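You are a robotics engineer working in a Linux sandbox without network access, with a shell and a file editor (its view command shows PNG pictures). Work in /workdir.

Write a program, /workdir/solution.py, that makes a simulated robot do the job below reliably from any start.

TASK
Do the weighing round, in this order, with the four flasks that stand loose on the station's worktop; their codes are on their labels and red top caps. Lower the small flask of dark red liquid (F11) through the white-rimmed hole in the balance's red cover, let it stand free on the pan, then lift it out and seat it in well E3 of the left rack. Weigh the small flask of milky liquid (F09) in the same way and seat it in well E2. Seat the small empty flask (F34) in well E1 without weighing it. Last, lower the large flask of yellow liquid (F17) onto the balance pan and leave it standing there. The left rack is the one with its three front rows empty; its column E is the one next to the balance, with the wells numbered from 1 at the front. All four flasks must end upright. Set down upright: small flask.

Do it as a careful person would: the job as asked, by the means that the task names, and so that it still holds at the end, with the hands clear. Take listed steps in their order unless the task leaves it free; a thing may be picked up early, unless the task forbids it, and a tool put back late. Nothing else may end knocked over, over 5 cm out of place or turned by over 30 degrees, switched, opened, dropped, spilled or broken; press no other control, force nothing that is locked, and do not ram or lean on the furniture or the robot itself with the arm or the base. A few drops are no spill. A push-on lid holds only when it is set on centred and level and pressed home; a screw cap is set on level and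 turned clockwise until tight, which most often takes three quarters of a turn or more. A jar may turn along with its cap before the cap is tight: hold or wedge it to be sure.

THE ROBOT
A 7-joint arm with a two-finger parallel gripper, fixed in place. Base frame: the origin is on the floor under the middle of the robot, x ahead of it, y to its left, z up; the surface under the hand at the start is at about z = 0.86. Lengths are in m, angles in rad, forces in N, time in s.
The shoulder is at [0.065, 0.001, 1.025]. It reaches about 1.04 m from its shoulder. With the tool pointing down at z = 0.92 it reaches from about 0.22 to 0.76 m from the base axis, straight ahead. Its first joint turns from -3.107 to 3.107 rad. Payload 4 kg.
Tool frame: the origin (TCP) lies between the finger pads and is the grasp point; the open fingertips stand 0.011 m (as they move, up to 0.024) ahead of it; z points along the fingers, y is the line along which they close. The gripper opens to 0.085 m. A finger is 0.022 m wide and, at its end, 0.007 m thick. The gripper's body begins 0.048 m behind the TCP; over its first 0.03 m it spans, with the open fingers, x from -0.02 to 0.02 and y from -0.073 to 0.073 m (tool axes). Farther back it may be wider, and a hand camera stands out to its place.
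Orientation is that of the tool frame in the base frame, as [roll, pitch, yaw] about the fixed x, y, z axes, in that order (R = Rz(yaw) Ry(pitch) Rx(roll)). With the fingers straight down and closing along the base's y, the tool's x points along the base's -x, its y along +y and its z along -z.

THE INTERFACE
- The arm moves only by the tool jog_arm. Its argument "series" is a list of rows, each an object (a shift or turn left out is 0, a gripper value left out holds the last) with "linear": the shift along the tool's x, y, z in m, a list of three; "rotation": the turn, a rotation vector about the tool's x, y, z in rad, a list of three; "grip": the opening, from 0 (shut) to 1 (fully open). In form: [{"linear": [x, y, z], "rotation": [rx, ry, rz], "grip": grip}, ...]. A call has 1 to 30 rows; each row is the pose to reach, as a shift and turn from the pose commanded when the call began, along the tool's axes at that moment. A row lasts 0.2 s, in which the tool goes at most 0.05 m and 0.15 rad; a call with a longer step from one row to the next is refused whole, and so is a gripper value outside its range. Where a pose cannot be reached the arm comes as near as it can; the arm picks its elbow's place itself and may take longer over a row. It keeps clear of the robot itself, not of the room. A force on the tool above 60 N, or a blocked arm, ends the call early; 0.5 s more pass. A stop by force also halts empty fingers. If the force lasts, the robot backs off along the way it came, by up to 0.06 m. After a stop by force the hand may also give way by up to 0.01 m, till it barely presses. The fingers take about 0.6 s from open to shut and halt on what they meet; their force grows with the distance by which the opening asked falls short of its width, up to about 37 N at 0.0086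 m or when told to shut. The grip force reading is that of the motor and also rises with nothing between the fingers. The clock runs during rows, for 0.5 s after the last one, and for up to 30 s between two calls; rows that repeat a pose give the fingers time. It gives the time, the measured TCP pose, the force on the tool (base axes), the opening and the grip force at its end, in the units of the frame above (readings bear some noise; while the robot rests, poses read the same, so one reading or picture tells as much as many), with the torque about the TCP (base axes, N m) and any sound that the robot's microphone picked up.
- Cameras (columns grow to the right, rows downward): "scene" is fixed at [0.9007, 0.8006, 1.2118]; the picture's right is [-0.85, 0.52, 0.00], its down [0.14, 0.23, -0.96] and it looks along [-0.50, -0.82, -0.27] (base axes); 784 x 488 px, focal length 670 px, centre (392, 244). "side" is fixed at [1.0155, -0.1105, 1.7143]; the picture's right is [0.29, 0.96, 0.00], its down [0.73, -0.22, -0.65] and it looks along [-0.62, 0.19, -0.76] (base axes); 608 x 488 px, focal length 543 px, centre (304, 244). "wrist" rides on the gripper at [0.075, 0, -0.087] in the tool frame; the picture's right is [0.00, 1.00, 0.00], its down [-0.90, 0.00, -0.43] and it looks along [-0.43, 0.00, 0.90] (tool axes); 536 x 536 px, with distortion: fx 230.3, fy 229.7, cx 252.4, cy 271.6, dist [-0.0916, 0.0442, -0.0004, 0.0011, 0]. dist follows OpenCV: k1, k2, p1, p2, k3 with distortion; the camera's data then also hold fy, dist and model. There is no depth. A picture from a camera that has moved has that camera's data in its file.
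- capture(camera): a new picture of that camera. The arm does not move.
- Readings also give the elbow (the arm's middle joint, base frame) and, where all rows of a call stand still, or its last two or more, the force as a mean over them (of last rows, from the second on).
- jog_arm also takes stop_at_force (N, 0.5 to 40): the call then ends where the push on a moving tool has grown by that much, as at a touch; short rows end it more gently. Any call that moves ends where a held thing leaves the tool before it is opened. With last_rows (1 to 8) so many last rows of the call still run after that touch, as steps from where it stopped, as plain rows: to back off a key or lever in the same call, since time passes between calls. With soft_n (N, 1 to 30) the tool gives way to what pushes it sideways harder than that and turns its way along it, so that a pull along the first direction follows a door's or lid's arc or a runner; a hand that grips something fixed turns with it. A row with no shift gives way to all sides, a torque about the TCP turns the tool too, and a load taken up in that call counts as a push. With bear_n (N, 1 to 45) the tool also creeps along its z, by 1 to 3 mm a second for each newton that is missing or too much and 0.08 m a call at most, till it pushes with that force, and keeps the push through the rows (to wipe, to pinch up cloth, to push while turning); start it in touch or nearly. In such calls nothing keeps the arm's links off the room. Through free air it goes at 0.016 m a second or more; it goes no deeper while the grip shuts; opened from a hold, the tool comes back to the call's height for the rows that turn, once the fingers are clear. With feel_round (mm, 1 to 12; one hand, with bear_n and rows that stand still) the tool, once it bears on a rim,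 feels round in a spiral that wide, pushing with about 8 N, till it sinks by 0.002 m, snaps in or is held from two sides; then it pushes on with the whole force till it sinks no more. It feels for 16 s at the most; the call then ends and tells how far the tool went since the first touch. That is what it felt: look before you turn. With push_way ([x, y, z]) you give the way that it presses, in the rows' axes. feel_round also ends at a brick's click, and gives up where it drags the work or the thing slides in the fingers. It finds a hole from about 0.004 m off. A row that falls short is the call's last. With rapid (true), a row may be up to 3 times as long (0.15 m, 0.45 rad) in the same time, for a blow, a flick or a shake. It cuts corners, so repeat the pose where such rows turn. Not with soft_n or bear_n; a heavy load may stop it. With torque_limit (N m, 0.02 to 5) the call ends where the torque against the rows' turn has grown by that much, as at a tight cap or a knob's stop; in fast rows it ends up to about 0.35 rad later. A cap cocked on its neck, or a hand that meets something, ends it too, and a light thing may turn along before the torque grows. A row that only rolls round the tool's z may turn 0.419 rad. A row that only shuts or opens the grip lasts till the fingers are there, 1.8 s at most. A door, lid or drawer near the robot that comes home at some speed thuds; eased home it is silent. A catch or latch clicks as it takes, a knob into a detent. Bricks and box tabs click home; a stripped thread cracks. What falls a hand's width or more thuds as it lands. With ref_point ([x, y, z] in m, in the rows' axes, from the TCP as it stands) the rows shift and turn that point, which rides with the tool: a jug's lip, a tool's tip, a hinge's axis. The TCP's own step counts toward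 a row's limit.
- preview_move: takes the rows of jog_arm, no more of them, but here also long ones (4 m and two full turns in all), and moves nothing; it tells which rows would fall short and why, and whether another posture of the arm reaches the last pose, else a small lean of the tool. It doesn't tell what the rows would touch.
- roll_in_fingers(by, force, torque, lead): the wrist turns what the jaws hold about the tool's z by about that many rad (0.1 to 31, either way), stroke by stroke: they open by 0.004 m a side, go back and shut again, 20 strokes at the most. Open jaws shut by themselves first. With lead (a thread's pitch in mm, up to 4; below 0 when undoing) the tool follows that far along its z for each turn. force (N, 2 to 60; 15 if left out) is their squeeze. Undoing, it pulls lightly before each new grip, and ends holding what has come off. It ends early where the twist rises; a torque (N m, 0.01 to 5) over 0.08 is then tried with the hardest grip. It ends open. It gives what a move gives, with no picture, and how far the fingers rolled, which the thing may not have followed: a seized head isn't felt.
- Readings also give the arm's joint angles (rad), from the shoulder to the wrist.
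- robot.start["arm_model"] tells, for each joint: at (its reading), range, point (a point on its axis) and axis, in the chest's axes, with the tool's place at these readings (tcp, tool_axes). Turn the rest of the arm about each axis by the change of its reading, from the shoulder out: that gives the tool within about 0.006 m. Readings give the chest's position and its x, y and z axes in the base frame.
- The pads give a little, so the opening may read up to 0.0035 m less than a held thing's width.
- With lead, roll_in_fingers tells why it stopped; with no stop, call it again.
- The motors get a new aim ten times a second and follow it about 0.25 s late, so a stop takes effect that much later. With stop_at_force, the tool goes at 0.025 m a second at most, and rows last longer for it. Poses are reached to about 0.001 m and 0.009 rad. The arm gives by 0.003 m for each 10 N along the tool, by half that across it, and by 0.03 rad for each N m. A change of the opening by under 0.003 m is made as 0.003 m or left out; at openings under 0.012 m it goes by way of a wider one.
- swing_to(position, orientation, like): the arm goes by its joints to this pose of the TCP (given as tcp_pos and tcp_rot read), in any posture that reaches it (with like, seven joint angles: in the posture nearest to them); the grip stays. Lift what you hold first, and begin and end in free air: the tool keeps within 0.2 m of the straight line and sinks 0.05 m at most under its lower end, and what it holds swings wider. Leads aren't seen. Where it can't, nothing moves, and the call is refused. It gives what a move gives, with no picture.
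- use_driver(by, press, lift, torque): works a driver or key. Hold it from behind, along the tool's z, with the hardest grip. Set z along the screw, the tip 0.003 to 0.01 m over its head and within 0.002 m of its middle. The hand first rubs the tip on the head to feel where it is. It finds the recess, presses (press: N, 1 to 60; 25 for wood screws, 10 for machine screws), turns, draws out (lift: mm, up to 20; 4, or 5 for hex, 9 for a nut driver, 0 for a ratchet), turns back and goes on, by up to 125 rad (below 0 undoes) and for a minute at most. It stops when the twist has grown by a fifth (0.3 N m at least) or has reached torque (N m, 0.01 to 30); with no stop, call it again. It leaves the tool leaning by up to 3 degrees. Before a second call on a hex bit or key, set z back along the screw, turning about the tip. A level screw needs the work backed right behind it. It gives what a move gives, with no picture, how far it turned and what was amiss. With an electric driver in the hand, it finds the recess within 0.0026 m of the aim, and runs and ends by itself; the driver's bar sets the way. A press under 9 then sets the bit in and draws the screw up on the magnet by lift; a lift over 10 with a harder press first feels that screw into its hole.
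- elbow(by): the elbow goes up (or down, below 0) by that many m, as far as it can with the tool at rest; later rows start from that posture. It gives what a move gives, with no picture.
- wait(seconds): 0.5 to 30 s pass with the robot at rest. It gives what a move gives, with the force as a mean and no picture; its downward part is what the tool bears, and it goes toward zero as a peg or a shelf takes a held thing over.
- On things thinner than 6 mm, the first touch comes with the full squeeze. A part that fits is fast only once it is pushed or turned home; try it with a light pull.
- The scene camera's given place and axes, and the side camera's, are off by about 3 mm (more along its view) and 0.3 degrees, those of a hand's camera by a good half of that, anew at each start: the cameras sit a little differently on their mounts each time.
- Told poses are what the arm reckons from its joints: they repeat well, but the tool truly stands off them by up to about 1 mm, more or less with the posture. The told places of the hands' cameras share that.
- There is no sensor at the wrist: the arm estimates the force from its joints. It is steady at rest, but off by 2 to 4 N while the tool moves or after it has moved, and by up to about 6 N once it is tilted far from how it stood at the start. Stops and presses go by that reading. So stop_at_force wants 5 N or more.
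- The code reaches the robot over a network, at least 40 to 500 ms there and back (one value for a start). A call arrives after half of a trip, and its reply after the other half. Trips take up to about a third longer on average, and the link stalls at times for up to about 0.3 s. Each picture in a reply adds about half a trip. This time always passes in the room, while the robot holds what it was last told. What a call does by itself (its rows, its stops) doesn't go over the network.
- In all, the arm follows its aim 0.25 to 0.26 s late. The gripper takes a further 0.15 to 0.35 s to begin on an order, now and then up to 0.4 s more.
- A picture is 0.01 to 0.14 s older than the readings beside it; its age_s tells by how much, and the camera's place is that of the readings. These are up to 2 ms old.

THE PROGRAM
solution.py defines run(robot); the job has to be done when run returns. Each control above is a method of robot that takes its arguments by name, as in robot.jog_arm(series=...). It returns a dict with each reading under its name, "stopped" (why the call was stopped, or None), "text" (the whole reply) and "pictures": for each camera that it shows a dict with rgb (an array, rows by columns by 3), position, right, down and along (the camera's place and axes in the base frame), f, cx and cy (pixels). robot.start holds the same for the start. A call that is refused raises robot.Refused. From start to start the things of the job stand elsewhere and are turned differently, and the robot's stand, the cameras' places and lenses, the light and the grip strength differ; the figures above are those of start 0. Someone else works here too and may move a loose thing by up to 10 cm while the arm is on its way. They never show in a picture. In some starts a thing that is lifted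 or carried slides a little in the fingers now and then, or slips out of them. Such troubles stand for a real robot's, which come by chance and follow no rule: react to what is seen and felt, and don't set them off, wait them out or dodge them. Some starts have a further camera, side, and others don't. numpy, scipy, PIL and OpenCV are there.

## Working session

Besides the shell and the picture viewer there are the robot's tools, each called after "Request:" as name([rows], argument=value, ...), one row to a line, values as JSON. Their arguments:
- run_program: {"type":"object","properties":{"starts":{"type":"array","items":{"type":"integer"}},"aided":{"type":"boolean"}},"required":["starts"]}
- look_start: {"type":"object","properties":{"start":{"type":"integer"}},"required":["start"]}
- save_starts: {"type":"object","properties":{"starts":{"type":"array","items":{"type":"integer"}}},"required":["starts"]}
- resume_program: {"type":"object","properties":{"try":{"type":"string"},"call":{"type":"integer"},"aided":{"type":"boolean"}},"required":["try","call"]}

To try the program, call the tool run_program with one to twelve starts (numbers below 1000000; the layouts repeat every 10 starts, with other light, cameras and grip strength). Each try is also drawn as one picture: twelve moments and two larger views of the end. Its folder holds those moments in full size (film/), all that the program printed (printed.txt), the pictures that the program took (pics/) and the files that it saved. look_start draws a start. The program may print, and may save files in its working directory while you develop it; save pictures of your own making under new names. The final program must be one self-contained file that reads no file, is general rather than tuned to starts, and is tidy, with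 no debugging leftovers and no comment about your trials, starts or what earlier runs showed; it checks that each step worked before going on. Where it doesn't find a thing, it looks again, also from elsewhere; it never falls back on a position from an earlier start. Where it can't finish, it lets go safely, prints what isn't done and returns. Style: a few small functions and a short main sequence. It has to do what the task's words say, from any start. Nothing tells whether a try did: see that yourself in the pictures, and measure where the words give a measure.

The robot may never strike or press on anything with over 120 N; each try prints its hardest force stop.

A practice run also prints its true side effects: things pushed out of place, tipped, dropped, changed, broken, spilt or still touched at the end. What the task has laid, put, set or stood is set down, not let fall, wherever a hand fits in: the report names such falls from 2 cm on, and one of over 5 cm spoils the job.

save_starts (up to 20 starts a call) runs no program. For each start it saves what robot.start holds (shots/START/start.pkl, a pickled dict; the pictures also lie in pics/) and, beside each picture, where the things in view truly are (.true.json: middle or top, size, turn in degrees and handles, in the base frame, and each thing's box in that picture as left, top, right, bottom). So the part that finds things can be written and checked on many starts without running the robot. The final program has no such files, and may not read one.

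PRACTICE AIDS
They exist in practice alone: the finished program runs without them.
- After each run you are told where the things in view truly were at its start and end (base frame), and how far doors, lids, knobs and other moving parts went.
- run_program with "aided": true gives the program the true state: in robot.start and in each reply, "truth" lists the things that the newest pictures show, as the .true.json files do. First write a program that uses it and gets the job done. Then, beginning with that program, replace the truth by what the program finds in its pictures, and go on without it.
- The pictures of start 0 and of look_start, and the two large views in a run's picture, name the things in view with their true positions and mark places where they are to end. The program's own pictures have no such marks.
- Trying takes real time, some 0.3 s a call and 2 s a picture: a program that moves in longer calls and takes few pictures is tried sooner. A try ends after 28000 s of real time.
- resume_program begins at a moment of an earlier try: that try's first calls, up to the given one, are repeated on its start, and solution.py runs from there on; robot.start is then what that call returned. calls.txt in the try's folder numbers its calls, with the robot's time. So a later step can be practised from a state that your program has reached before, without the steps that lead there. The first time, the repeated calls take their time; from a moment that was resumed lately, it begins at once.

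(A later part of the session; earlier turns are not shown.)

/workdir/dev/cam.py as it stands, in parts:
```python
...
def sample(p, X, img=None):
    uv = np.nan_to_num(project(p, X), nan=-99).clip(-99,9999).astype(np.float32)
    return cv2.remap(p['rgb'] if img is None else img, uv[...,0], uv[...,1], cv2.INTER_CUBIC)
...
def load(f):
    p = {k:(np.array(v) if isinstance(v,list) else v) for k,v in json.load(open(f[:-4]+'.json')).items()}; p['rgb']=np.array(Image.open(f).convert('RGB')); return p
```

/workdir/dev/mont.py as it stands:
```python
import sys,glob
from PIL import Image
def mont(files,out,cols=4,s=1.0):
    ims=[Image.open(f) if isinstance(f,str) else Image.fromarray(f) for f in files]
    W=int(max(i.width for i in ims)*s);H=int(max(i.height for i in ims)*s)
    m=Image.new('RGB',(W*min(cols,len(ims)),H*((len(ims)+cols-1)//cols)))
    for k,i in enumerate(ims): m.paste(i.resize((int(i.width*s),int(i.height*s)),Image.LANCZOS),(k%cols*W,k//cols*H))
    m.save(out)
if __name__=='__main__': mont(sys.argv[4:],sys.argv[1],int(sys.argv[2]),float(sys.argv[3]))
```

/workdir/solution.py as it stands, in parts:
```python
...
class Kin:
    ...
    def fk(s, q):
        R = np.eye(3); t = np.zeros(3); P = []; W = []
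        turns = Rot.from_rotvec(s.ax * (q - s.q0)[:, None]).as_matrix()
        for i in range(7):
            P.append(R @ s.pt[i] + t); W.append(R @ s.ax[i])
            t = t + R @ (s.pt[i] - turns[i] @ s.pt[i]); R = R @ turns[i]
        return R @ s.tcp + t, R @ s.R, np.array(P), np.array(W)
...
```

View /workdir/my/a.png

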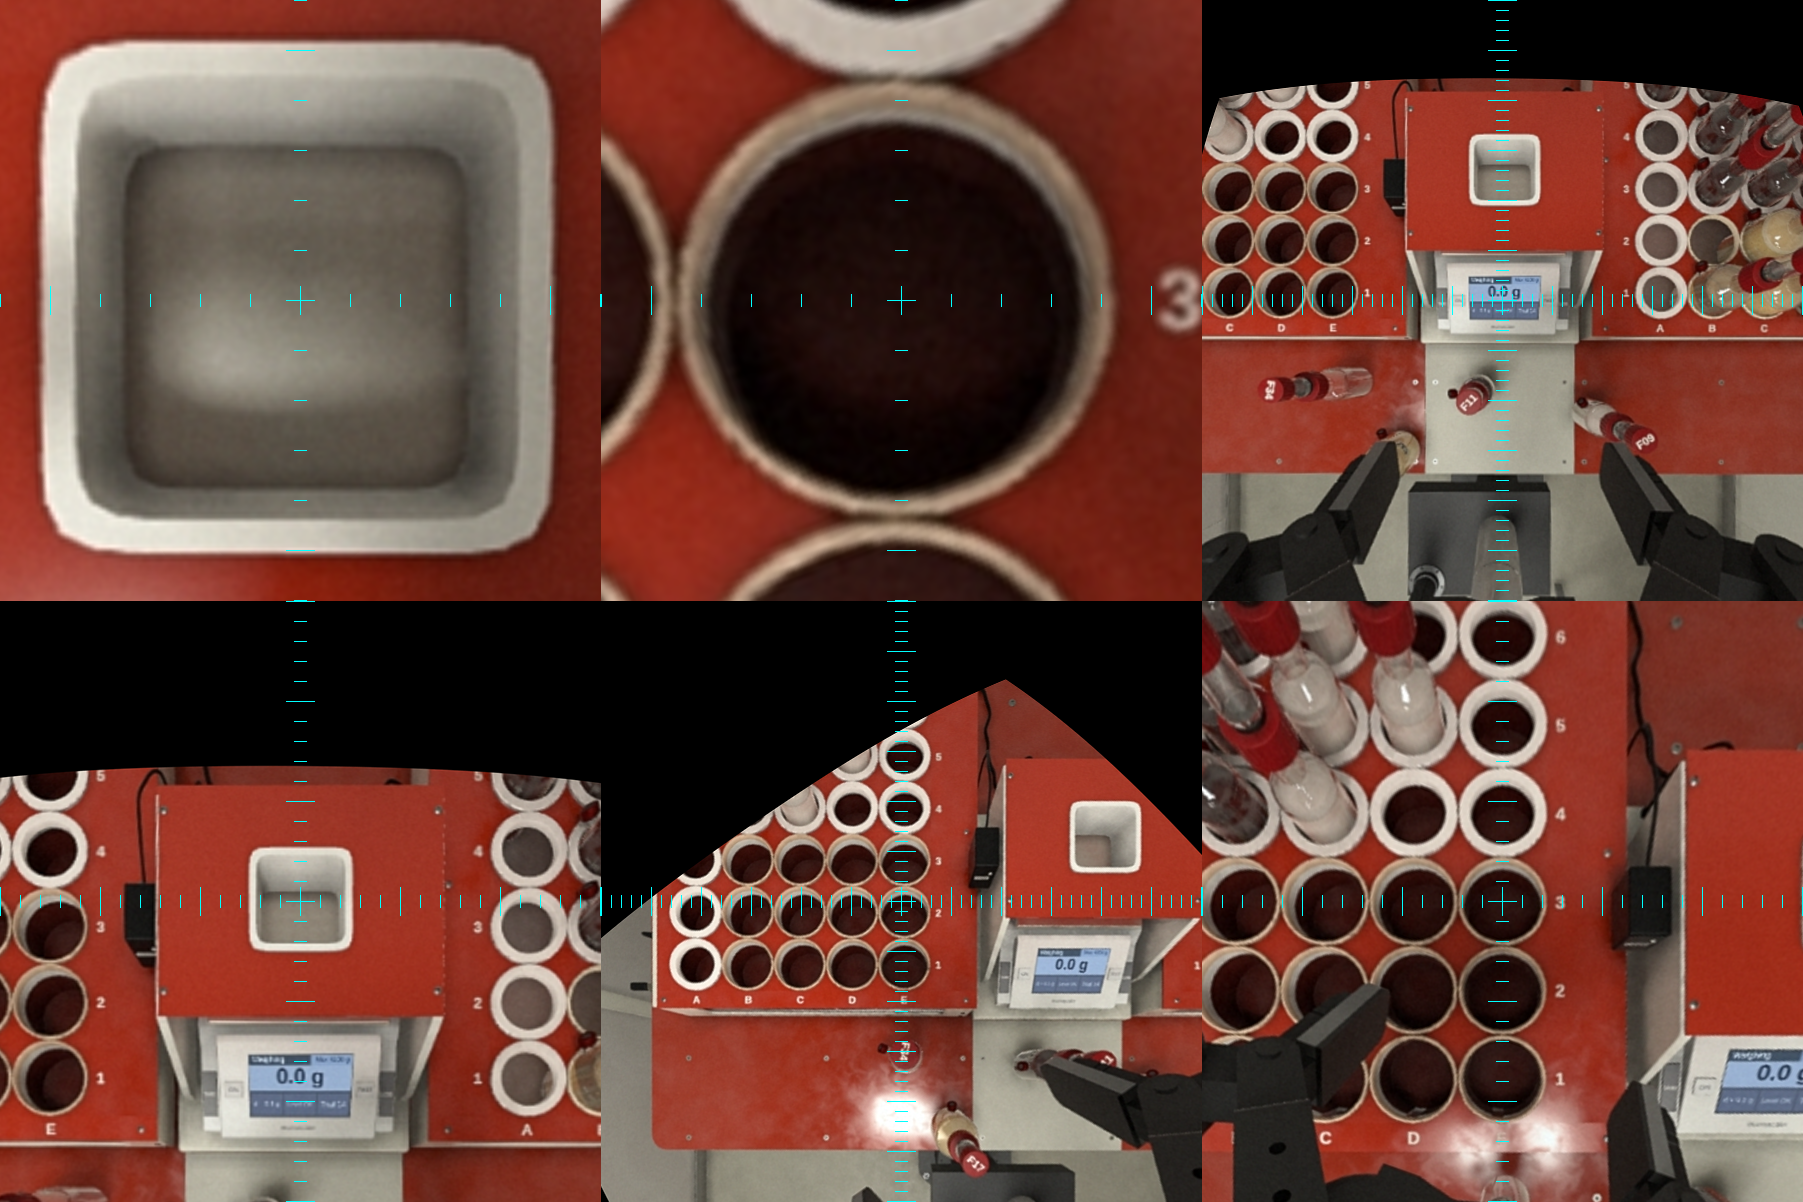

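```bash
cd /workdir; cat > dev/aided.py <<'E'
import numpy as np, cv2, pickle, time
from scipy.spatial.transform import Rotation as Rot

DIP = np.radians(35)
GRIP_H = 0.149
HAND = np.array([(0, s * y, z, r) for s in (-1, 1) for y, z, r in
                 [(0.047, 0, 0.016), (0.05, -0.025, 0.018), (0.055, -0.05, 0.022), (0.052, -0.075, 0.024), (0.035, -0.095, 0.028)]]
                + [(0, 0, -z, 0.046) for z in np.arange(0.11, 0.33, 0.03)])

def wrap(a): return (a + np.pi) % (2 * np.pi) - np.pi

def tool_axes(az, dip=DIP):
    z = np.array([np.cos(az)*np.cos(dip), np.sin(az)*np.cos(dip), -np.sin(dip)])
    x = np.array([np.cos(az)*np.sin(dip), np.sin(az)*np.sin(dip), np.cos(dip)])
    return np.column_stack([x, np.cross(z, x), z])

class Arm:
    def __init__(s, robot):
        s.r = robot; s.last = robot.start; s.pics = []
        m = robot.start['arm_model']; pt = np.array(m['point']); c = np.array(robot.start['chest position'])
        s.shoulder = c + [pt[0][0], pt[0][1], pt[1][2]]
        s.upper, s.fore, s.hand = (np.linalg.norm(a - b) for a, b in [(pt[1], pt[3]), (pt[3], pt[5]), (pt[5], np.array(m['tcp']))])
        s.truth = []
    @property
    def p(s): return np.array(s.last['tcp_pos'])
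    @property
    def R(s): return Rot.from_euler('xyz', s.last['tcp_rot']).as_matrix()
    def polar(s, p, R):
        w = p - s.hand * R[:, 2] - s.shoulder
        b = np.arctan2(w[1], w[0]); az = np.arctan2(R[0, 1], -R[1, 1])
        return np.array([b, np.hypot(w[0], w[1]), p[2], wrap(az - b), np.arctan2(-R[2, 2], R[2, 0])])
    def unpolar(s, b, r, z, rel, dip):
        R = tool_axes(b + rel, dip)
        return np.r_[s.shoulder[:2] + r * np.array([np.cos(b), np.sin(b)]) + s.hand * R[:2, 2], z], R
    def posture(s, p, R):
        w = p - s.hand * R[:, 2] - s.shoulder; d = np.linalg.norm(w)
        bend = np.arccos(np.clip((d*d - s.upper**2 - s.fore**2) / (2 * s.upper * s.fore), -1, 1))
        lean = np.arccos(w[2] / d) - np.arctan2(s.fore * np.sin(bend), s.upper + s.fore * np.cos(bend))
        b = np.arctan2(w[1], w[0])
        a5, a6, a7 = (Rot.from_euler('ZY', [b, lean + bend]).inv() * Rot.from_matrix(R)).as_euler('ZYZ')
        return np.array([b, lean, 0, bend, -a5, a6, wrap(np.pi - a7)])
    def rows(s, poses, grip=None, **kw):
        for i in range(0, len(poses), 30):
            p0, R0 = s.p, s.R
            rows = [dict(linear=(R0.T @ (p - p0)).tolist(), rotation=Rot.from_matrix(R0.T @ R).as_rotvec().tolist()) for p, R in poses[i:i+30]]
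            s.last = s.r.jog_arm(series=rows, **kw); s.show('go', *poses[-1])
            if s.last['stopped']: break
    def line(s, p, R, step=0.04, turn=0.12, **kw):
        p = np.array(p, float); p0, R0 = s.p, s.R
        rv = Rot.from_matrix(R0.T @ R).as_rotvec()
        n = int(max(1, np.ceil(np.linalg.norm(p - p0) / step), np.ceil(np.linalg.norm(rv) / turn)))
        s.rows([(p0 + (p - p0) * k / n, R0 @ Rot.from_rotvec(rv * k / n).as_matrix()) for k in range(1, n + 1)], **kw)
    def arc(s, p, R, step=0.04, turn=0.12):
        a, b = s.polar(s.p, s.R), s.polar(np.array(p, float), R)
        for n in range(1, 200):
            poses = [s.unpolar(*(a + (b - a) * k / n)) for k in range(n + 1)]
            if all(np.linalg.norm(x[0] - y[0]) < step and Rot.from_matrix(x[1].T @ y[1]).magnitude() < turn for x, y in zip(poses, poses[1:])): break
        s.rows(poses[1:])
    def grip(s, g):
        s.last = s.r.jog_arm(series=[dict(grip=g)] * 3); s.show('grip %.2f' % g, s.p, s.R)
    def show(s, tag, p, R):
        l = s.last
        extra = {k: v for k, v in l.items() if k not in ('stopped', 'text', 't', 'tcp_pos', 'tcp_rot', 'force', 'ft_torque', 'finger_gap', 'grip_force', 'joint angles', 'elbow', 'chest position', 'chest axes', 'truth', 'pictures', "joints allow a turn about the tool's z of")}
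        print(tag, np.round(p, 3), 't', l['t'], 'err', np.round((s.p - p) * 1000, 1), np.round(Rot.from_matrix(R.T @ s.R).as_rotvec(), 3), 'F', l['force'], l['ft_torque'], 'gap', l['finger_gap'], l['grip_force'], 'q', np.round(l['joint angles'], 2), 'el', np.round(l['elbow'], 2), l['stopped'] or '', extra or '')
    def look(s, tag, c='wrist'):
        r = s.r.capture(camera=c); p = r['pictures'][c]
        p.update(cam=c, tag=tag, tcp=s.p, R=s.R, truth=r.get('truth'), gap=s.last['finger_gap']); s.pics.append(p)
        s.truth = r.get('truth') or []
        if isinstance(s.truth, dict): s.truth = s.truth['things']
        print('pic', len(s.pics) - 1, tag)
        return p

def strain(arm, p, R):
    q = arm.posture(p, R)
    lo = np.array([-1.5, -0.12, -1, 0.55, -2.4, 0.5, -2.6]); hi = np.array([1.3, 0.95, 1, 2.3, 2.4, 1.85, 2.6])
    return np.sum(np.maximum(0, np.maximum(lo - q, q - hi)))

def heading(arm, xy, zs, others, near=None):
    best = []
    for az in np.radians(np.arange(-180, 180, 5)):
        R = tool_axes(az); p = np.r_[xy, min(zs)]
        c = p + HAND[:, :3] @ R.T; room = 0.05
        for o in others:
            d = np.sqrt(((c[:, :2] - o[:2])**2).sum(1) + np.maximum(0, c[:, 2] - o[2] + 0.015)**2) - HAND[:, 3] - 0.022
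            room = min(room, d.min())
        st = sum(strain(arm, np.r_[xy, z], R) for z in zs)
        pol = arm.polar(p, R)
        cost = 10 * st + 2000 * (0.05 - room)**2 + 0.2 * abs(pol[3]) + 0.1 * abs(pol[3] - arm.polar(arm.p, arm.R)[3])
        best.append((cost, az, st, room))
    b = min(best); print('heading', np.round(b, 3), np.round(arm.posture(np.r_[xy, min(zs)], tool_axes(b[1])), 2))
    return tool_axes(b[1])

def run(robot):
    a = Arm(robot)
    try: job(a)
    finally: pickle.dump(a.pics, open('pics.pkl', 'wb'))

def job(a):
    D = np.radians
    a.line([a.p[0], a.p[1], max(1.23, a.p[2])], a.R)
    seen = {}
    def note():
        for t in a.truth:
            if 'top' in t: seen[t['name']] = np.array(t['top'])
    flasks = []
    b0 = np.sign(a.p[1])
    for i, b in enumerate([50 * b0, 0, -50 * b0]):
        p, R = a.unpolar(D(b), 0.26, 1.33, 0, D(70))
        if i == 0:
            a.last = a.r.swing_to(position=p.tolist(), orientation=Rot.from_matrix(R).as_euler('xyz').tolist(), like=a.posture(p, R).tolist()); a.show('swing', p, R)
        else: a.arc(p, R)
        a.look('survey'); note()
        flasks += [t for t in a.truth if 'flask' in t['name'] and t['foot_top_z'][0] < 0.87]
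    u = {}
    for t in flasks:
        y = D(t['yaw']); u[tuple(t['centre'])] = (t['name'], np.array(t['centre'][:2]) + 0.011 * np.array([-np.sin(y), np.cos(y)]))
    print(u, seen)
    pan = seen['balance pan']; E1, E2 = seen['left rack well E1'], seen['left rack well E2']; E3 = 2 * E2 - E1
    U = (E2 - E1)[:2] / 0.089; V = np.array([-U[1], U[0]])
    small = sorted([x for n, x in u.values() if 'small' in n], key=lambda x: x @ V)
    at = dict(F09=small[0], F11=small[1], F34=small[-1], F17=[x for n, x in u.values() if 'large' in n][0])
    at = {k: np.r_[v, 1.093] for k, v in at.items()}
    def refresh(k):
        c = [np.array(t['centre']) for t in a.truth if t['name'] in ('vent cap', 'airlock')]
        if c:
            c = min(c, key=lambda c: np.linalg.norm(c[:2] - at[k][:2]))
            print('   seen', k, c, np.round(c[:2] - at[k][:2], 3)); at[k][:2] = c[:2]
    def held():
        for t in a.truth:
            if 'centre' in t and 'size' in t and np.linalg.norm(t['centre'][:2] - a.p[:2]) < 0.03: print('    ', t['name'], np.round((t['centre'] - a.p) * 1000), t['yaw'], t['tilt'], t['foot_top_z'])
    for k, goals in [('F11', [pan, E3]), ('F09', [pan, E2]), ('F34', [E1]), ('F17', [pan])]:
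        print('=====', k)
        others = [v for j, v in at.items() if j != k]
        z = 0.86 + GRIP_H
        R = heading(a, at[k][:2], [z, 1.27], others)
        a.arc(np.r_[at[k][:2], 1.22], R); a.look(k + ' high'); refresh(k)
        a.line(np.r_[at[k][:2], 1.135], R); a.look(k + ' hover'); refresh(k)
        a.line(np.r_[at[k][:2], 1.135], R)
        a.line(np.r_[at[k][:2], z + 0.045], R, step=0.02); a.look(k + ' mid'); refresh(k)
        a.line(np.r_[at[k][:2], z], R, step=0.02); a.look(k + ' around'); refresh(k)
        for i, g in enumerate(goals):
            a.grip(0); a.look(k + ' gripped'); held()
            if k == 'F11' and i == 0: a.look('x', 'scene')
            top = 1.27 if i == 0 else 1.195
            a.line(np.r_[a.p[:2], a.p[2] + 0.015], R, step=0.005)
            a.line(np.r_[a.p[:2], top], R, step=0.025)
            if a.last['finger_gap'] < 0.035: a.look('lost'); a.look('lost', 'scene'); print(a.truth); return
            R = heading(a, g[:2], [g[2] + GRIP_H, top], others)
            (a.arc if i == 0 else a.line)(np.r_[g[:2], top], R, step=0.03)
            if a.last['finger_gap'] < 0.035: a.look('lost'); a.look('lost', 'scene'); print(a.truth); return
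            a.line(np.r_[g[:2], g[2] + GRIP_H + 0.08], R, step=0.025); a.look(k + ' held'); held()
            a.line(np.r_[g[:2], g[2] + GRIP_H + 0.006], R, step=0.005, stop_at_force=8)
            a.line(np.r_[g[:2], g[2] + GRIP_H - 0.004], R, step=0.001, stop_at_force=5); a.look(k + ' down'); held()
            a.grip(1); a.look(k + ' free'); held()
        a.line(np.r_[a.p[:2], max(1.22, a.p[2] + 0.13)], R, step=0.025); a.look(k + ' left'); held()
        at[k] = g + [0, 0, 0.233]
E
cp dev/aided.py solution.py; python3 - <<'E'
import sys,pickle; sys.path.insert(0,'/workdir/dev')
import numpy as np, aided, base
class R: start=pickle.load(open('/workdir/shots/0/start.pkl','rb'))
a=aided.Arm(R); k=base.Kin(R.start); print(a.shoulder,a.upper,a.fore,a.hand)
for p,az in [((0.421,0.035,1.0),-1),((0.7,0.2,1.2),0.8),((0.3,-0.2,1.1),1.0)]:
    Rm=aided.tool_axes(az); q=a.posture(np.array(p),Rm); f=k.fk(q); print(q.round(2),f[0].round(3),np.abs(f[1]-Rm).max().round(3), a.unpolar(*a.polar(np.array(p),Rm))[0])
E
```

```text
[0.06  0.    1.025] 0.42081248793257076 0.3143843666596671 0.30950008077543373
[ 0.84  0.33  0.    2.13  0.98  1.25 -2.45] [0.42  0.036 1.   ] 0.0 [0.421 0.035 1.   ]
[ 0.04  0.37  0.    1.33 -0.85  0.85  1.15] [0.7   0.201 1.2  ] 0.0 [0.7 0.2 1.2]
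[-1.33  0.35  0.    1.69 -0.66  1.81  2.41] [ 0.301 -0.2    1.1  ] 0.0 [ 0.3 -0.2  1.1]
```

Request:
run_program(starts=[10], aided=true)

```text
start 10: the program ran to its end; ended at 231 s after 124 calls; force stops 0; side effects: none; picture: runs/003_start10/film.png
truly, at the start (base frame, m): small fermentation flask middle [0.42, 0.046, 0.939], turned -177.0 degrees; left rack well E3 top [0.77, 0.282, 0.893], turned -90.0 degrees; small fermentation flask middle [0.383, -0.17, 0.939], turned 137.0 degrees; left rack well E2 top [0.681, 0.282, 0.893], turned -90.0 degrees; small fermentation flask middle [0.439, 0.289, 0.939], turned 161.0 degrees; left rack well E1 top [0.592, 0.282, 0.893], turned -90.0 degrees; large fermentation flask middle [0.31, 0.194, 0.939], turned 97.0 degrees; vent cap middle [0.421, 0.035, 1.077], turned -177.0 degrees; vent cap middle [0.375, -0.178, 1.082], turned 137.0 degrees; airlock middle [0.421, 0.035, 1.041], turned -177.0 degrees; airlock middle [0.375, -0.178, 1.044], turned 137.0 degrees; vent cap middle [0.299, 0.193, 1.082], turned 97.0 degrees; airlock middle [0.299, 0.193, 1.044], turned 97.0 degrees; balance test key middle [0.583, -0.091, 0.928], slid to -0.0 (shut 0.0, open 0.002); balance log key middle [0.58, -0.12, 0.916], slid to -0.0 (shut 0.0, open 0.002); balance power key middle [0.583, 0.069, 0.928], slid to -0.0 (shut 0.0, open 0.002)
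truly, at the end (base frame, m): small fermentation flask middle [0.772, 0.294, 0.972], turned 173.0 degrees; left rack well E3 top [0.77, 0.282, 0.893], turned -90.0 degrees; small fermentation flask middle [0.693, 0.285, 0.972], turned 107.0 degrees; left rack well E2 top [0.681, 0.282, 0.893], turned -90.0 degrees; small fermentation flask middle [0.588, 0.29, 0.972], turned -159.0 degrees; left rack well E1 top [0.592, 0.282, 0.893], turned -90.0 degrees; large fermentation flask middle [0.754, -0.021, 1.04], turned 22.0 degrees; vent cap middle [0.75, -0.011, 1.183], turned 22.0 degrees; airlock middle [0.75, -0.011, 1.145], turned 22.0 degrees; vent cap middle [0.771, 0.283, 1.11], turned 173.0 degrees; vent cap middle [0.682, 0.281, 1.115], turned 107.0 degrees; balance middle [0.695, -0.01, 0.92], turned -90.0 degrees; right antenna lead middle [0.891, -0.124, 0.962]; left antenna lead middle [0.891, 0.107, 0.958]; airlock middle [0.771, 0.283, 1.074], turned 173.0 degrees; airlock middle [0.682, 0.281, 1.077], turned 107.0 degrees
truly, parts that move: balance test key slides from 0 (shut) to 2 (open) mm: -0 at the start, -0 to -0 on the way, -0 at the end; balance log key slides from 0 (shut) to 2 (open) mm: -0 at the start, -0 to -0 on the way, -0 at the end; balance power key slides from 0 (shut) to 2 (open) mm: -0 at the start, -0 to -0 on the way, -0 at the end; balance tare key slides from 0 (shut) to 2 (open) mm: -0 at the start, -0 to -0 on the way, -0 at the end
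.6] [-0.003  0.005 -0.003] F [3.1, 1.2, -9.4] [0.2, 0.27, 0.25] gap 0.0431 29.5 q [ 0.38 -0.15  0.51  1.69 -0.88  1.76  1.69] el [ 0.01 -0.03  1.44]  
heading [0.245 0.349 0.    0.05 ] [-0.21  0.42  0.    1.55 -1.03  0.53  1.31]
go [ 0.75 -0.01  1.27] t 214.8 err [ 1.3 -0.4 -0.6] [-0.002  0.     0.002] F [-0.9, 0.5, -6.5] [-0.16, -0.06, -0.33] gap 0.0431 30.1 q [ 0.25  0.42  0.8   1.14 -1.04  1.06  0.96] el [0.23 0.04 1.41]  
go [ 0.75 -0.01  1.19] t 216.8 err [-0.8 -0.4 -0.1] [-0.001  0.     0.003] F [-0.5, 0.4, -6.0] [0.0, 0.22, -0.31] gap 0.0431 29.8 q [ 0.25  0.41  0.72  1.39 -1.14  0.88  1.18] el [0.23 0.04 1.41]  
pic 44 F17 held
     large fermentation flask [  4. -11. -71.] 22.0 0 [1.039, 1.199]
     airlock [ 1.  0. 33.] 22.0 0 [1.178, 1.268]
     vent cap [ 1.  0. 71.] 22.0 0 [1.25, 1.272]
go [ 0.75  -0.01   1.116] t 221.3 err [ 0.2  0.1 -0.8] [ 0.005 -0.002 -0.002] F [-0.6, 0.6, -6.3] [-0.22, 0.29, -0.37] gap 0.0431 29.3 q [ 0.22  0.46  0.65  1.55 -1.33  0.78  1.44] el [0.25 0.03 1.4 ]  
go [ 0.75  -0.01   1.106] t 224.2 err [-0.4  0.5  5.4] [-0.003  0.004  0.001] F [-0.1, 0.6, -2.5] [-0.21, 0.27, -0.5] gap 0.0431 30.0 q [ 0.22  0.46  0.65  1.57 -1.35  0.77  1.47] el [0.25 0.03 1.4 ] stopped in row 10: the force on the tool changed by as much as was asked; the commanded pose now lies on the row's line, as far along as the tool got {'stopped in row 10': "the force on the tool changed by as much as was asked; the commanded pose now lies on the row's line, as far along as the tool got"}
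pic 45 F17 down
     large fermentation flask [  4. -12. -70.] 22.0 0 [0.961, 1.121]
     airlock [ 0. -1. 34.] 22.0 0 [1.101, 1.19]
     vent cap [ 0.  1. 72.] 22.0 0 [1.172, 1.194]
grip 1.00 [ 0.75  -0.01   1.112] t 227.0 err [0. 0. 0.] [0. 0. 0.] F [0.0, 0.6, 0.6] [-0.24, 0.36, -0.4] gap 0.0851 0.0 q [ 0.22  0.46  0.65  1.56 -1.34  0.77  1.46] el [0.25 0.04 1.4 ]  {'mean force': [-0.06, 0.67, -0.27]}
pic 46 F17 free
     large fermentation flask [  4. -11. -72.] 22.0 0 [0.961, 1.12]
     airlock [ 0. -1. 33.] 22.0 0 [1.1, 1.189]
     vent cap [ 0. -1. 71.] 22.0 0 [1.172, 1.194]
go [ 0.75  -0.01   1.242] t 229.9 err [ 0.   0.1 -0.9] [-0.002 -0.002  0.   ] F [-0.3, 0.3, -0.7] [-0.08, 0.07, -0.16] gap 0.0851 0.1 q [ 0.26  0.41  0.77  1.23 -1.06  0.99  1.03] el [0.23 0.04 1.41]  
pic 47 F17 left
     large fermentation flask [   4.  -11. -201.] 22.0 0 [0.961, 1.12]
     vent cap [  0.  -1. -58.] 22.0 0 [1.172, 1.194]
     airlock [  0.  -1. -96.] 22.0 0 [1.1, 1.189]
```

```bash
cd /workdir; sed -n 1,62p runs/003_start10/printed.txt | cut -c1-200 | grep -v -e airlock -e 'vent cap'; cat > dev/showp.py <<'E'
import sys,pickle; sys.path.insert(0,'dev')
from mont import mont
P=pickle.load(open(sys.argv[1]+'/pics.pkl','rb'))
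mont([P[int(i)]['rgb'] for i in sys.argv[4:]],'my/a.png',int(sys.argv[2]),float(sys.argv[3]))
E
python3 dev/showp.py runs/003_start10 4 0.8 0 2 4 5 6 7 10 13 14 16 45 47
```

```text
go [ 0.373 -0.053  1.23 ] t 1.1 err [-0.2  0.7  0.7] [ 0.002  0.    -0.   ] F [-0.3, 0.6, -0.1] [-0.09, -0.01, 0.0] gap 0.0851 0.0 q [-2.26 -0.42 -1.3   1.2  -0.45  2.01 -2.37] el [0.16 0.14 1.41]  
swing [ 0.295 -0.28   1.33 ] t 9.2 err [0.3 0.3 0.2] [ 0.001 -0.003 -0.002] F [-1.5, 0.1, 0.6] [-0.14, -0.05, 0.0] gap 0.0851 0.1 q [-1.06  0.01 -0.19  0.97  0.    1.82  0.  ] el [ 0.06 -0.    1.45]  
pic 0 survey
go [0.426 0.    1.33 ] t 13.2 err [ 0.5 -1.2 -0.4] [-0.007 -0.002  0.005] F [-1.3, 0.6, 0.5] [-0.09, -0.03, -0.23] gap 0.0851 0.1 q [-0.56  0.02 -0.58  0.97  0.02  1.81 -0.01] el [ 0.06 -0.01  1.45]  
pic 1 survey
go [0.295 0.28  1.33 ] t 17.1 err [-1.8  0.2 -0.3] [ 0.002  0.004 -0.003] F [-0.5, 0.3, 0.0] [-0.08, -0.05, -0.24] gap 0.0851 0.0 q [-0.06  0.02 -0.96  0.97  0.03  1.8  -0.01] el [ 0.06 -0.01  1.45]  
pic 2 survey
{(0.42, 0.046, 0.939): ('small fermentation flask', array([0.4205757 , 0.03501508])), (0.383, -0.17, 0.939): ('small fermentation flask', array([ 0.37549802, -0.17804489])), (0.439, 0.289, 0.939): ('s
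===== F11
heading [0.915 0.96  0.    0.035] [-0.68  0.21  0.    2.29 -1.13  1.13  2.41]
go [0.421 0.035 1.22 ] t 21.0 err [ 0.4 -0.6  1.3] [-0.     0.002 -0.002] F [0.5, -0.5, -0.7] [0.06, 0.09, 0.01] gap 0.0851 0.1 q [-0.74 -0.08 -0.06  1.8  -0.96  1.55  1.74] el [0.03 0.02 1.44]  
pic 3 F11 high
   seen F11 [0.421 0.035 1.077] [ 0. -0.]
go [0.421 0.035 1.135] t 23.2 err [ 0.8  0.1 -1.1] [ 0.     0.003 -0.001] F [0.3, 0.3, -0.5] [-0.09, 0.17, -0.22] gap 0.0851 0.0 q [-0.73 -0.02 -0.05  2.03 -0.99  1.38  1.98] el [0.05 0.   1.45]  
pic 4 F11 hover
   seen F11 [0.421 0.035 1.077] [0. 0.]
go [0.421 0.035 1.135] t 25.0 err [ 0.  -0.4  1. ] [ 0.002 -0.005  0.003] F [0.3, 0.2, -0.5] [-0.04, 0.15, -0.19] gap 0.0851 0.1 q [-0.73 -0.02 -0.05  2.02 -0.98  1.38  1.96] el [0.05 0.   1.44]  
go [0.421 0.035 1.054] t 27.0 err [-0.2  0.3 -0.2] [-0.     0.004 -0.002] F [1.7, 0.5, -1.3] [-0.09, 0.09, -0.01] gap 0.0851 0.0 q [-0.72  0.11 -0.04  2.21 -1.06  1.21  2.24] el [ 0.09 -0.03  1.44]  
pic 5 F11 mid
   seen F11 [0.421 0.035 1.041] [0. 0.]
go [0.421 0.035 1.009] t 29.1 err [-0.7  0.1  0. ] [ 0.004 -0.002  0.002] F [1.6, 0.4, -1.3] [0.0, 0.29, -0.12] gap 0.0851 0.1 q [-0.76  0.21 -0.1   2.28 -1.11  1.12  2.4 ] el [ 0.12 -0.06  1.44]  
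pic 6 F11 around
   seen F11 [0.421 0.035 1.041] [0. 0.]
grip 0.00 [0.421 0.035 1.009] t 32.0 err [0. 0. 0.] [0. 0. 0.] F [1.7, 0.0, 1.7] [0.08, 0.34, -0.13] gap 0.0431 30.3 q [-0.76  0.21 -0.1   2.28 -1.11  1.12  2.39] el [ 0.12 -0.06  1.44]  {'mean force'
pic 7 F11 gripped
     small fermentation flask [ -1.  11. -70.] -177.0 0 [0.86, 1.019]
pic 8 x
go [0.421 0.035 1.024] t 34.8 err [ 0.2  0.2 -0.5] [-0.004 -0.002 -0.007] F [0.7, -0.2, -5.8] [0.11, -0.01, -0.15] gap 0.0431 29.7 q [-0.76  0.17 -0.1   2.26 -1.09  1.14  2.35] el [ 0.11 -0.05  1.44] 
go [0.421 0.035 1.27 ] t 37.8 err [-0.3  0.6 -0.5] [-0.002  0.     0.002] F [0.4, 0.4, -4.0] [-0.02, 0.07, -0.15] gap 0.0431 29.0 q [-0.74 -0.09 -0.05  1.65 -0.96  1.64  1.6 ] el [0.03 0.02 1.44]  
heading [0.219 0.349 0.    0.05 ] [-0.21  0.42  0.    1.55 -1.03  0.53  1.31]
go [ 0.75 -0.01  1.27] t 42.1 err [-0.3 -2.  -0.3] [-0.003  0.001  0.002] F [-1.9, -0.5, -3.8] [0.03, 0.06, -0.37] gap 0.0431 29.3 q [-0.29  0.36 -0.12  1.12 -0.53  0.86  0.72] el [ 0.2  -0.05  1.42] 
go [ 0.75 -0.01  1.19] t 44.6 err [ 0.4  1.4 -0.5] [-0.002 -0.005  0.002] F [-1.7, 0.3, -4.2] [0.09, -0.22, -0.33] gap 0.0431 29.4 q [-0.34  0.38 -0.19  1.35 -0.62  0.64  0.89] el [ 0.2  -0.06  1.42] 
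pic 9 F11 held
     small fermentation flask [  7.   9. -70.] 148.0 0 [1.04, 1.199]
go [ 0.75  -0.01   1.116] t 50.0 err [-0.4  0.   0.8] [ 0.006  0.003 -0.003] F [-1.6, -0.6, -3.4] [0.01, 0.08, -0.19] gap 0.0431 29.5 q [-0.44  0.44 -0.34  1.52 -0.77  0.45  1.13] el [ 0.22 -0.08  1.4
go [ 0.75  -0.01   1.106] t 53.1 err [ 1.  -0.3  4.6] [-0.001  0.002  0.002] F [-1.5, -0.6, -1.4] [-0.01, 0.17, -0.21] gap 0.0431 29.8 q [-0.44  0.45 -0.34  1.54 -0.78  0.43  1.13] el [ 0.22 -0.08  1.
pic 10 F11 down
     small fermentation flask [  7.   9. -70.] 148.0 0 [0.961, 1.12]
grip 1.00 [ 0.751 -0.01   1.111] t 55.8 err [0. 0. 0.] [0. 0. 0.] F [-2.1, 0.0, -0.3] [0.05, 0.02, -0.27] gap 0.0851 0.1 q [-0.44  0.45 -0.34  1.54 -0.78  0.43  1.14] el [ 0.22 -0.08  1.4 ]  {'mean fo
pic 11 F11 free
     small fermentation flask [  7.   8. -71.] 148.0 0 [0.961, 1.12]
grip 0.00 [ 0.75  -0.01   1.111] t 58.7 err [0. 0. 0.] [0. 0. 0.] F [-1.8, -1.0, -0.1] [0.0, -0.02, -0.28] gap 0.0431 30.0 q [-0.44  0.44 -0.34  1.54 -0.78  0.42  1.14] el [ 0.22 -0.08  1.4 ]  {'mean 
pic 12 F11 gripped
     small fermentation flask [  7.   9. -70.] 148.0 0 [0.961, 1.12]
go [ 0.75  -0.01   1.126] t 60.9 err [ 0.3  0.3 -0.3] [ 0.001 -0.002  0.004] F [-1.6, 0.2, -3.5] [-0.03, 0.15, -0.31] gap 0.0431 29.3 q [-0.42  0.43 -0.3   1.5  -0.74  0.48  1.08] el [ 0.22 -0.08  1.4
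go [ 0.751 -0.01   1.195] t 62.5 err [-0.6  0.3 -0.1] [-0.002 -0.004 -0.001] F [-2.2, 0.3, -3.8] [0.0, -0.15, -0.4] gap 0.0431 30.1 q [-0.34  0.38 -0.2   1.34 -0.61  0.65  0.88] el [ 0.2  -0.06  1.42]
heading [0.123 0.785 0.    0.05 ] [ 0.19  0.66  0.    1.37 -1.13  0.53  1.44]
go [0.77  0.282 1.195] t 66.2 err [-1.5 -1.1  1.5] [ 0.    -0.002 -0.003] F [0.5, 1.0, -5.7] [0.05, 0.05, -0.26] gap 0.0431 29.5 q [ 0.05  0.58 -0.28  1.02 -0.46  0.76  0.78] el [0.29 0.01 1.38]  
go [0.77  0.282 1.122] t 68.5 err [ 1.7  1.2 -2. ] [ 0.001  0.    -0.003] F [0.0, 1.0, -4.3] [-0.13, 0.32, -0.26] gap 0.0431 29.3 q [ 0.    0.63 -0.36  1.2  -0.51  0.56  0.92] el [ 0.31 -0.01  1.37]  
pic 13 F11 held
     small fermentation flask [  1.  11. -71.] 173.0 0 [0.97, 1.129]
```

View /workdir/my/a.png

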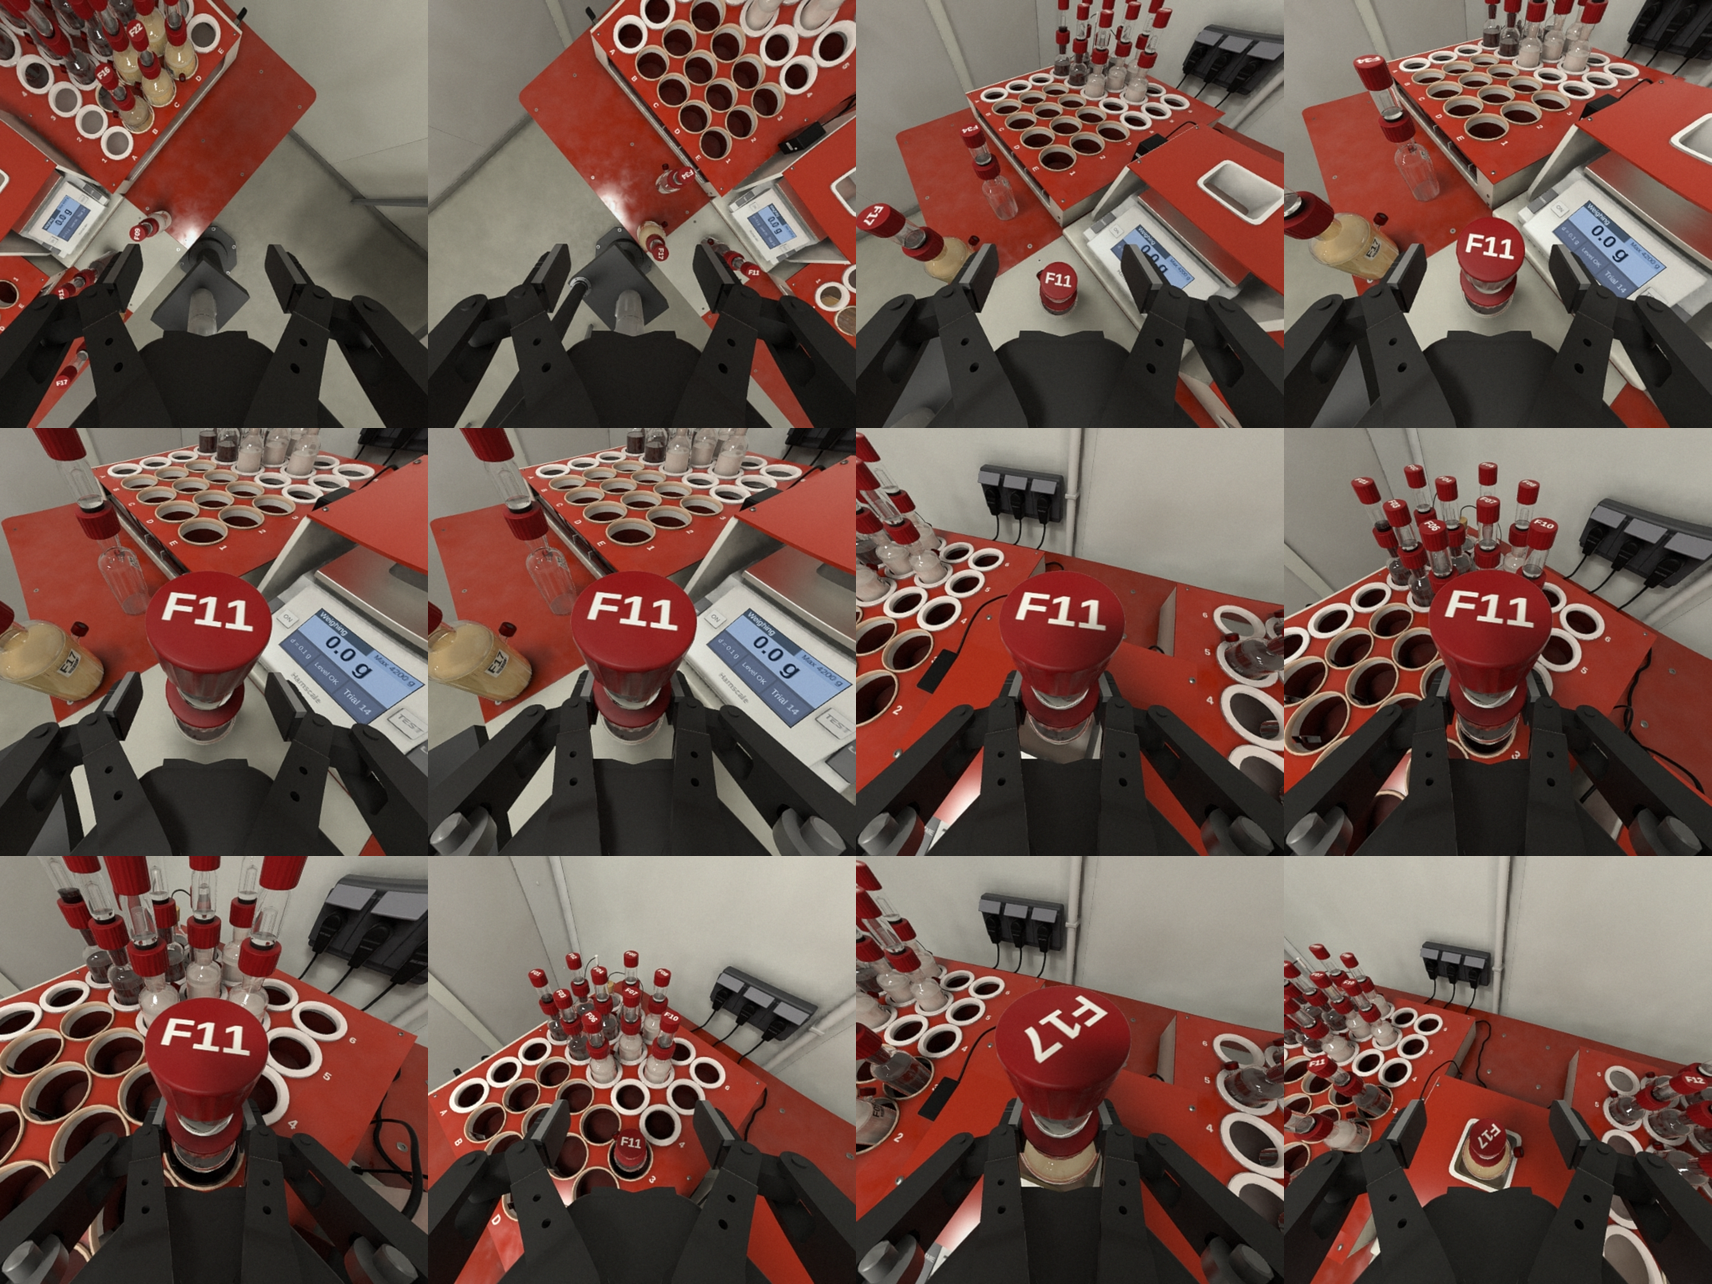

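```bash
cd /workdir; head -20 runs/003_start10/calls.txt | cut -c1-150; cat > dev/m3.py <<'E'
import sys; sys.path.insert(0,'dev')
from cam import *
from mont import mont
P=pickle.load(open('runs/003_start10/pics.pkl','rb'))
o=[]
for tag in ['around','mid']:
  for k in ['F11','F09','F34','F17']:
    p=[p for p in P if p['tag']==k+' '+tag][0]
    h=[p for p in P if p['tag']==k+' hover'][0]
    t=min([t for t in h['truth'] if t['name']=='vent cap'],key=lambda t:np.linalg.norm(t['centre'][:2]-p['tcp'][:2]))
    c=np.r_[t['centre'][:2],t['foot_top_z'][1]]; a=np.radians(t['yaw']-90-45)
    up=np.array([np.cos(a),np.sin(a),0]); rt=np.array([np.sin(a),-np.cos(a),0])
    g=np.arange(-200,201)*1e-4
    im=sample(p,c+g[None,:,None]*rt-g[:,None,None]*up)
    cv2.circle(im,(200,200),160,(0,255,255),1); cv2.drawMarker(im,(200,200),(0,255,255))
    o.append(im); print(k,t)
mont(o,'my/a.png',4)
E
python3 dev/m3.py
```

```text
1 1.1 s jog_arm
2 9.2 s swing_to
3 9.7 s capture
4 13.2 s jog_arm
5 13.6 s capture
6 17.1 s jog_arm
7 17.6 s capture
8 21.0 s jog_arm
9 21.5 s capture
10 23.2 s jog_arm
11 23.7 s capture
12 25.0 s jog_arm
13 27.0 s jog_arm
14 27.4 s capture
15 29.1 s jog_arm
16 29.6 s capture
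17 32.0 s jog_arm
18 32.4 s capture
19 33.1 s capture
20 34.8 s jog_arm
F11 {'name': 'vent cap', 'centre': [0.421, 0.035, 1.077], 'size': [0.032, 0.032, 0.022], 'yaw': -177.0, 'tilt': 0, 'foot_top_z': [1.066, 1.088]}
F09 {'name': 'vent cap', 'centre': [0.375, -0.178, 1.082], 'size': [0.032, 0.032, 0.022], 'yaw': 137.0, 'tilt': 0, 'foot_top_z': [1.071, 1.093]}
F34 {'name': 'vent cap', 'centre': [0.435, 0.279, 1.076], 'size': [0.032, 0.032, 0.022], 'yaw': 161.0, 'tilt': 0, 'foot_top_z': [1.065, 1.087]}
F17 {'name': 'vent cap', 'centre': [0.299, 0.193, 1.082], 'size': [0.032, 0.032, 0.022], 'yaw': 97.0, 'tilt': 0, 'foot_top_z': [1.071, 1.093]}
F11 {'name': 'vent cap', 'centre': [0.421, 0.035, 1.077], 'size': [0.032, 0.032, 0.022], 'yaw': -177.0, 'tilt': 0, 'foot_top_z': [1.066, 1.088]}
F09 {'name': 'vent cap', 'centre': [0.375, -0.178, 1.082], 'size': [0.032, 0.032, 0.022], 'yaw': 137.0, 'tilt': 0, 'foot_top_z': [1.071, 1.093]}
F34 {'name': 'vent cap', 'centre': [0.435, 0.279, 1.076], 'size': [0.032, 0.032, 0.022], 'yaw': 161.0, 'tilt': 0, 'foot_top_z': [1.065, 1.087]}
F17 {'name': 'vent cap', 'centre': [0.299, 0.193, 1.082], 'size': [0.032, 0.032, 0.022], 'yaw': 97.0, 'tilt': 0, 'foot_top_z': [1.071, 1.093]}
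```

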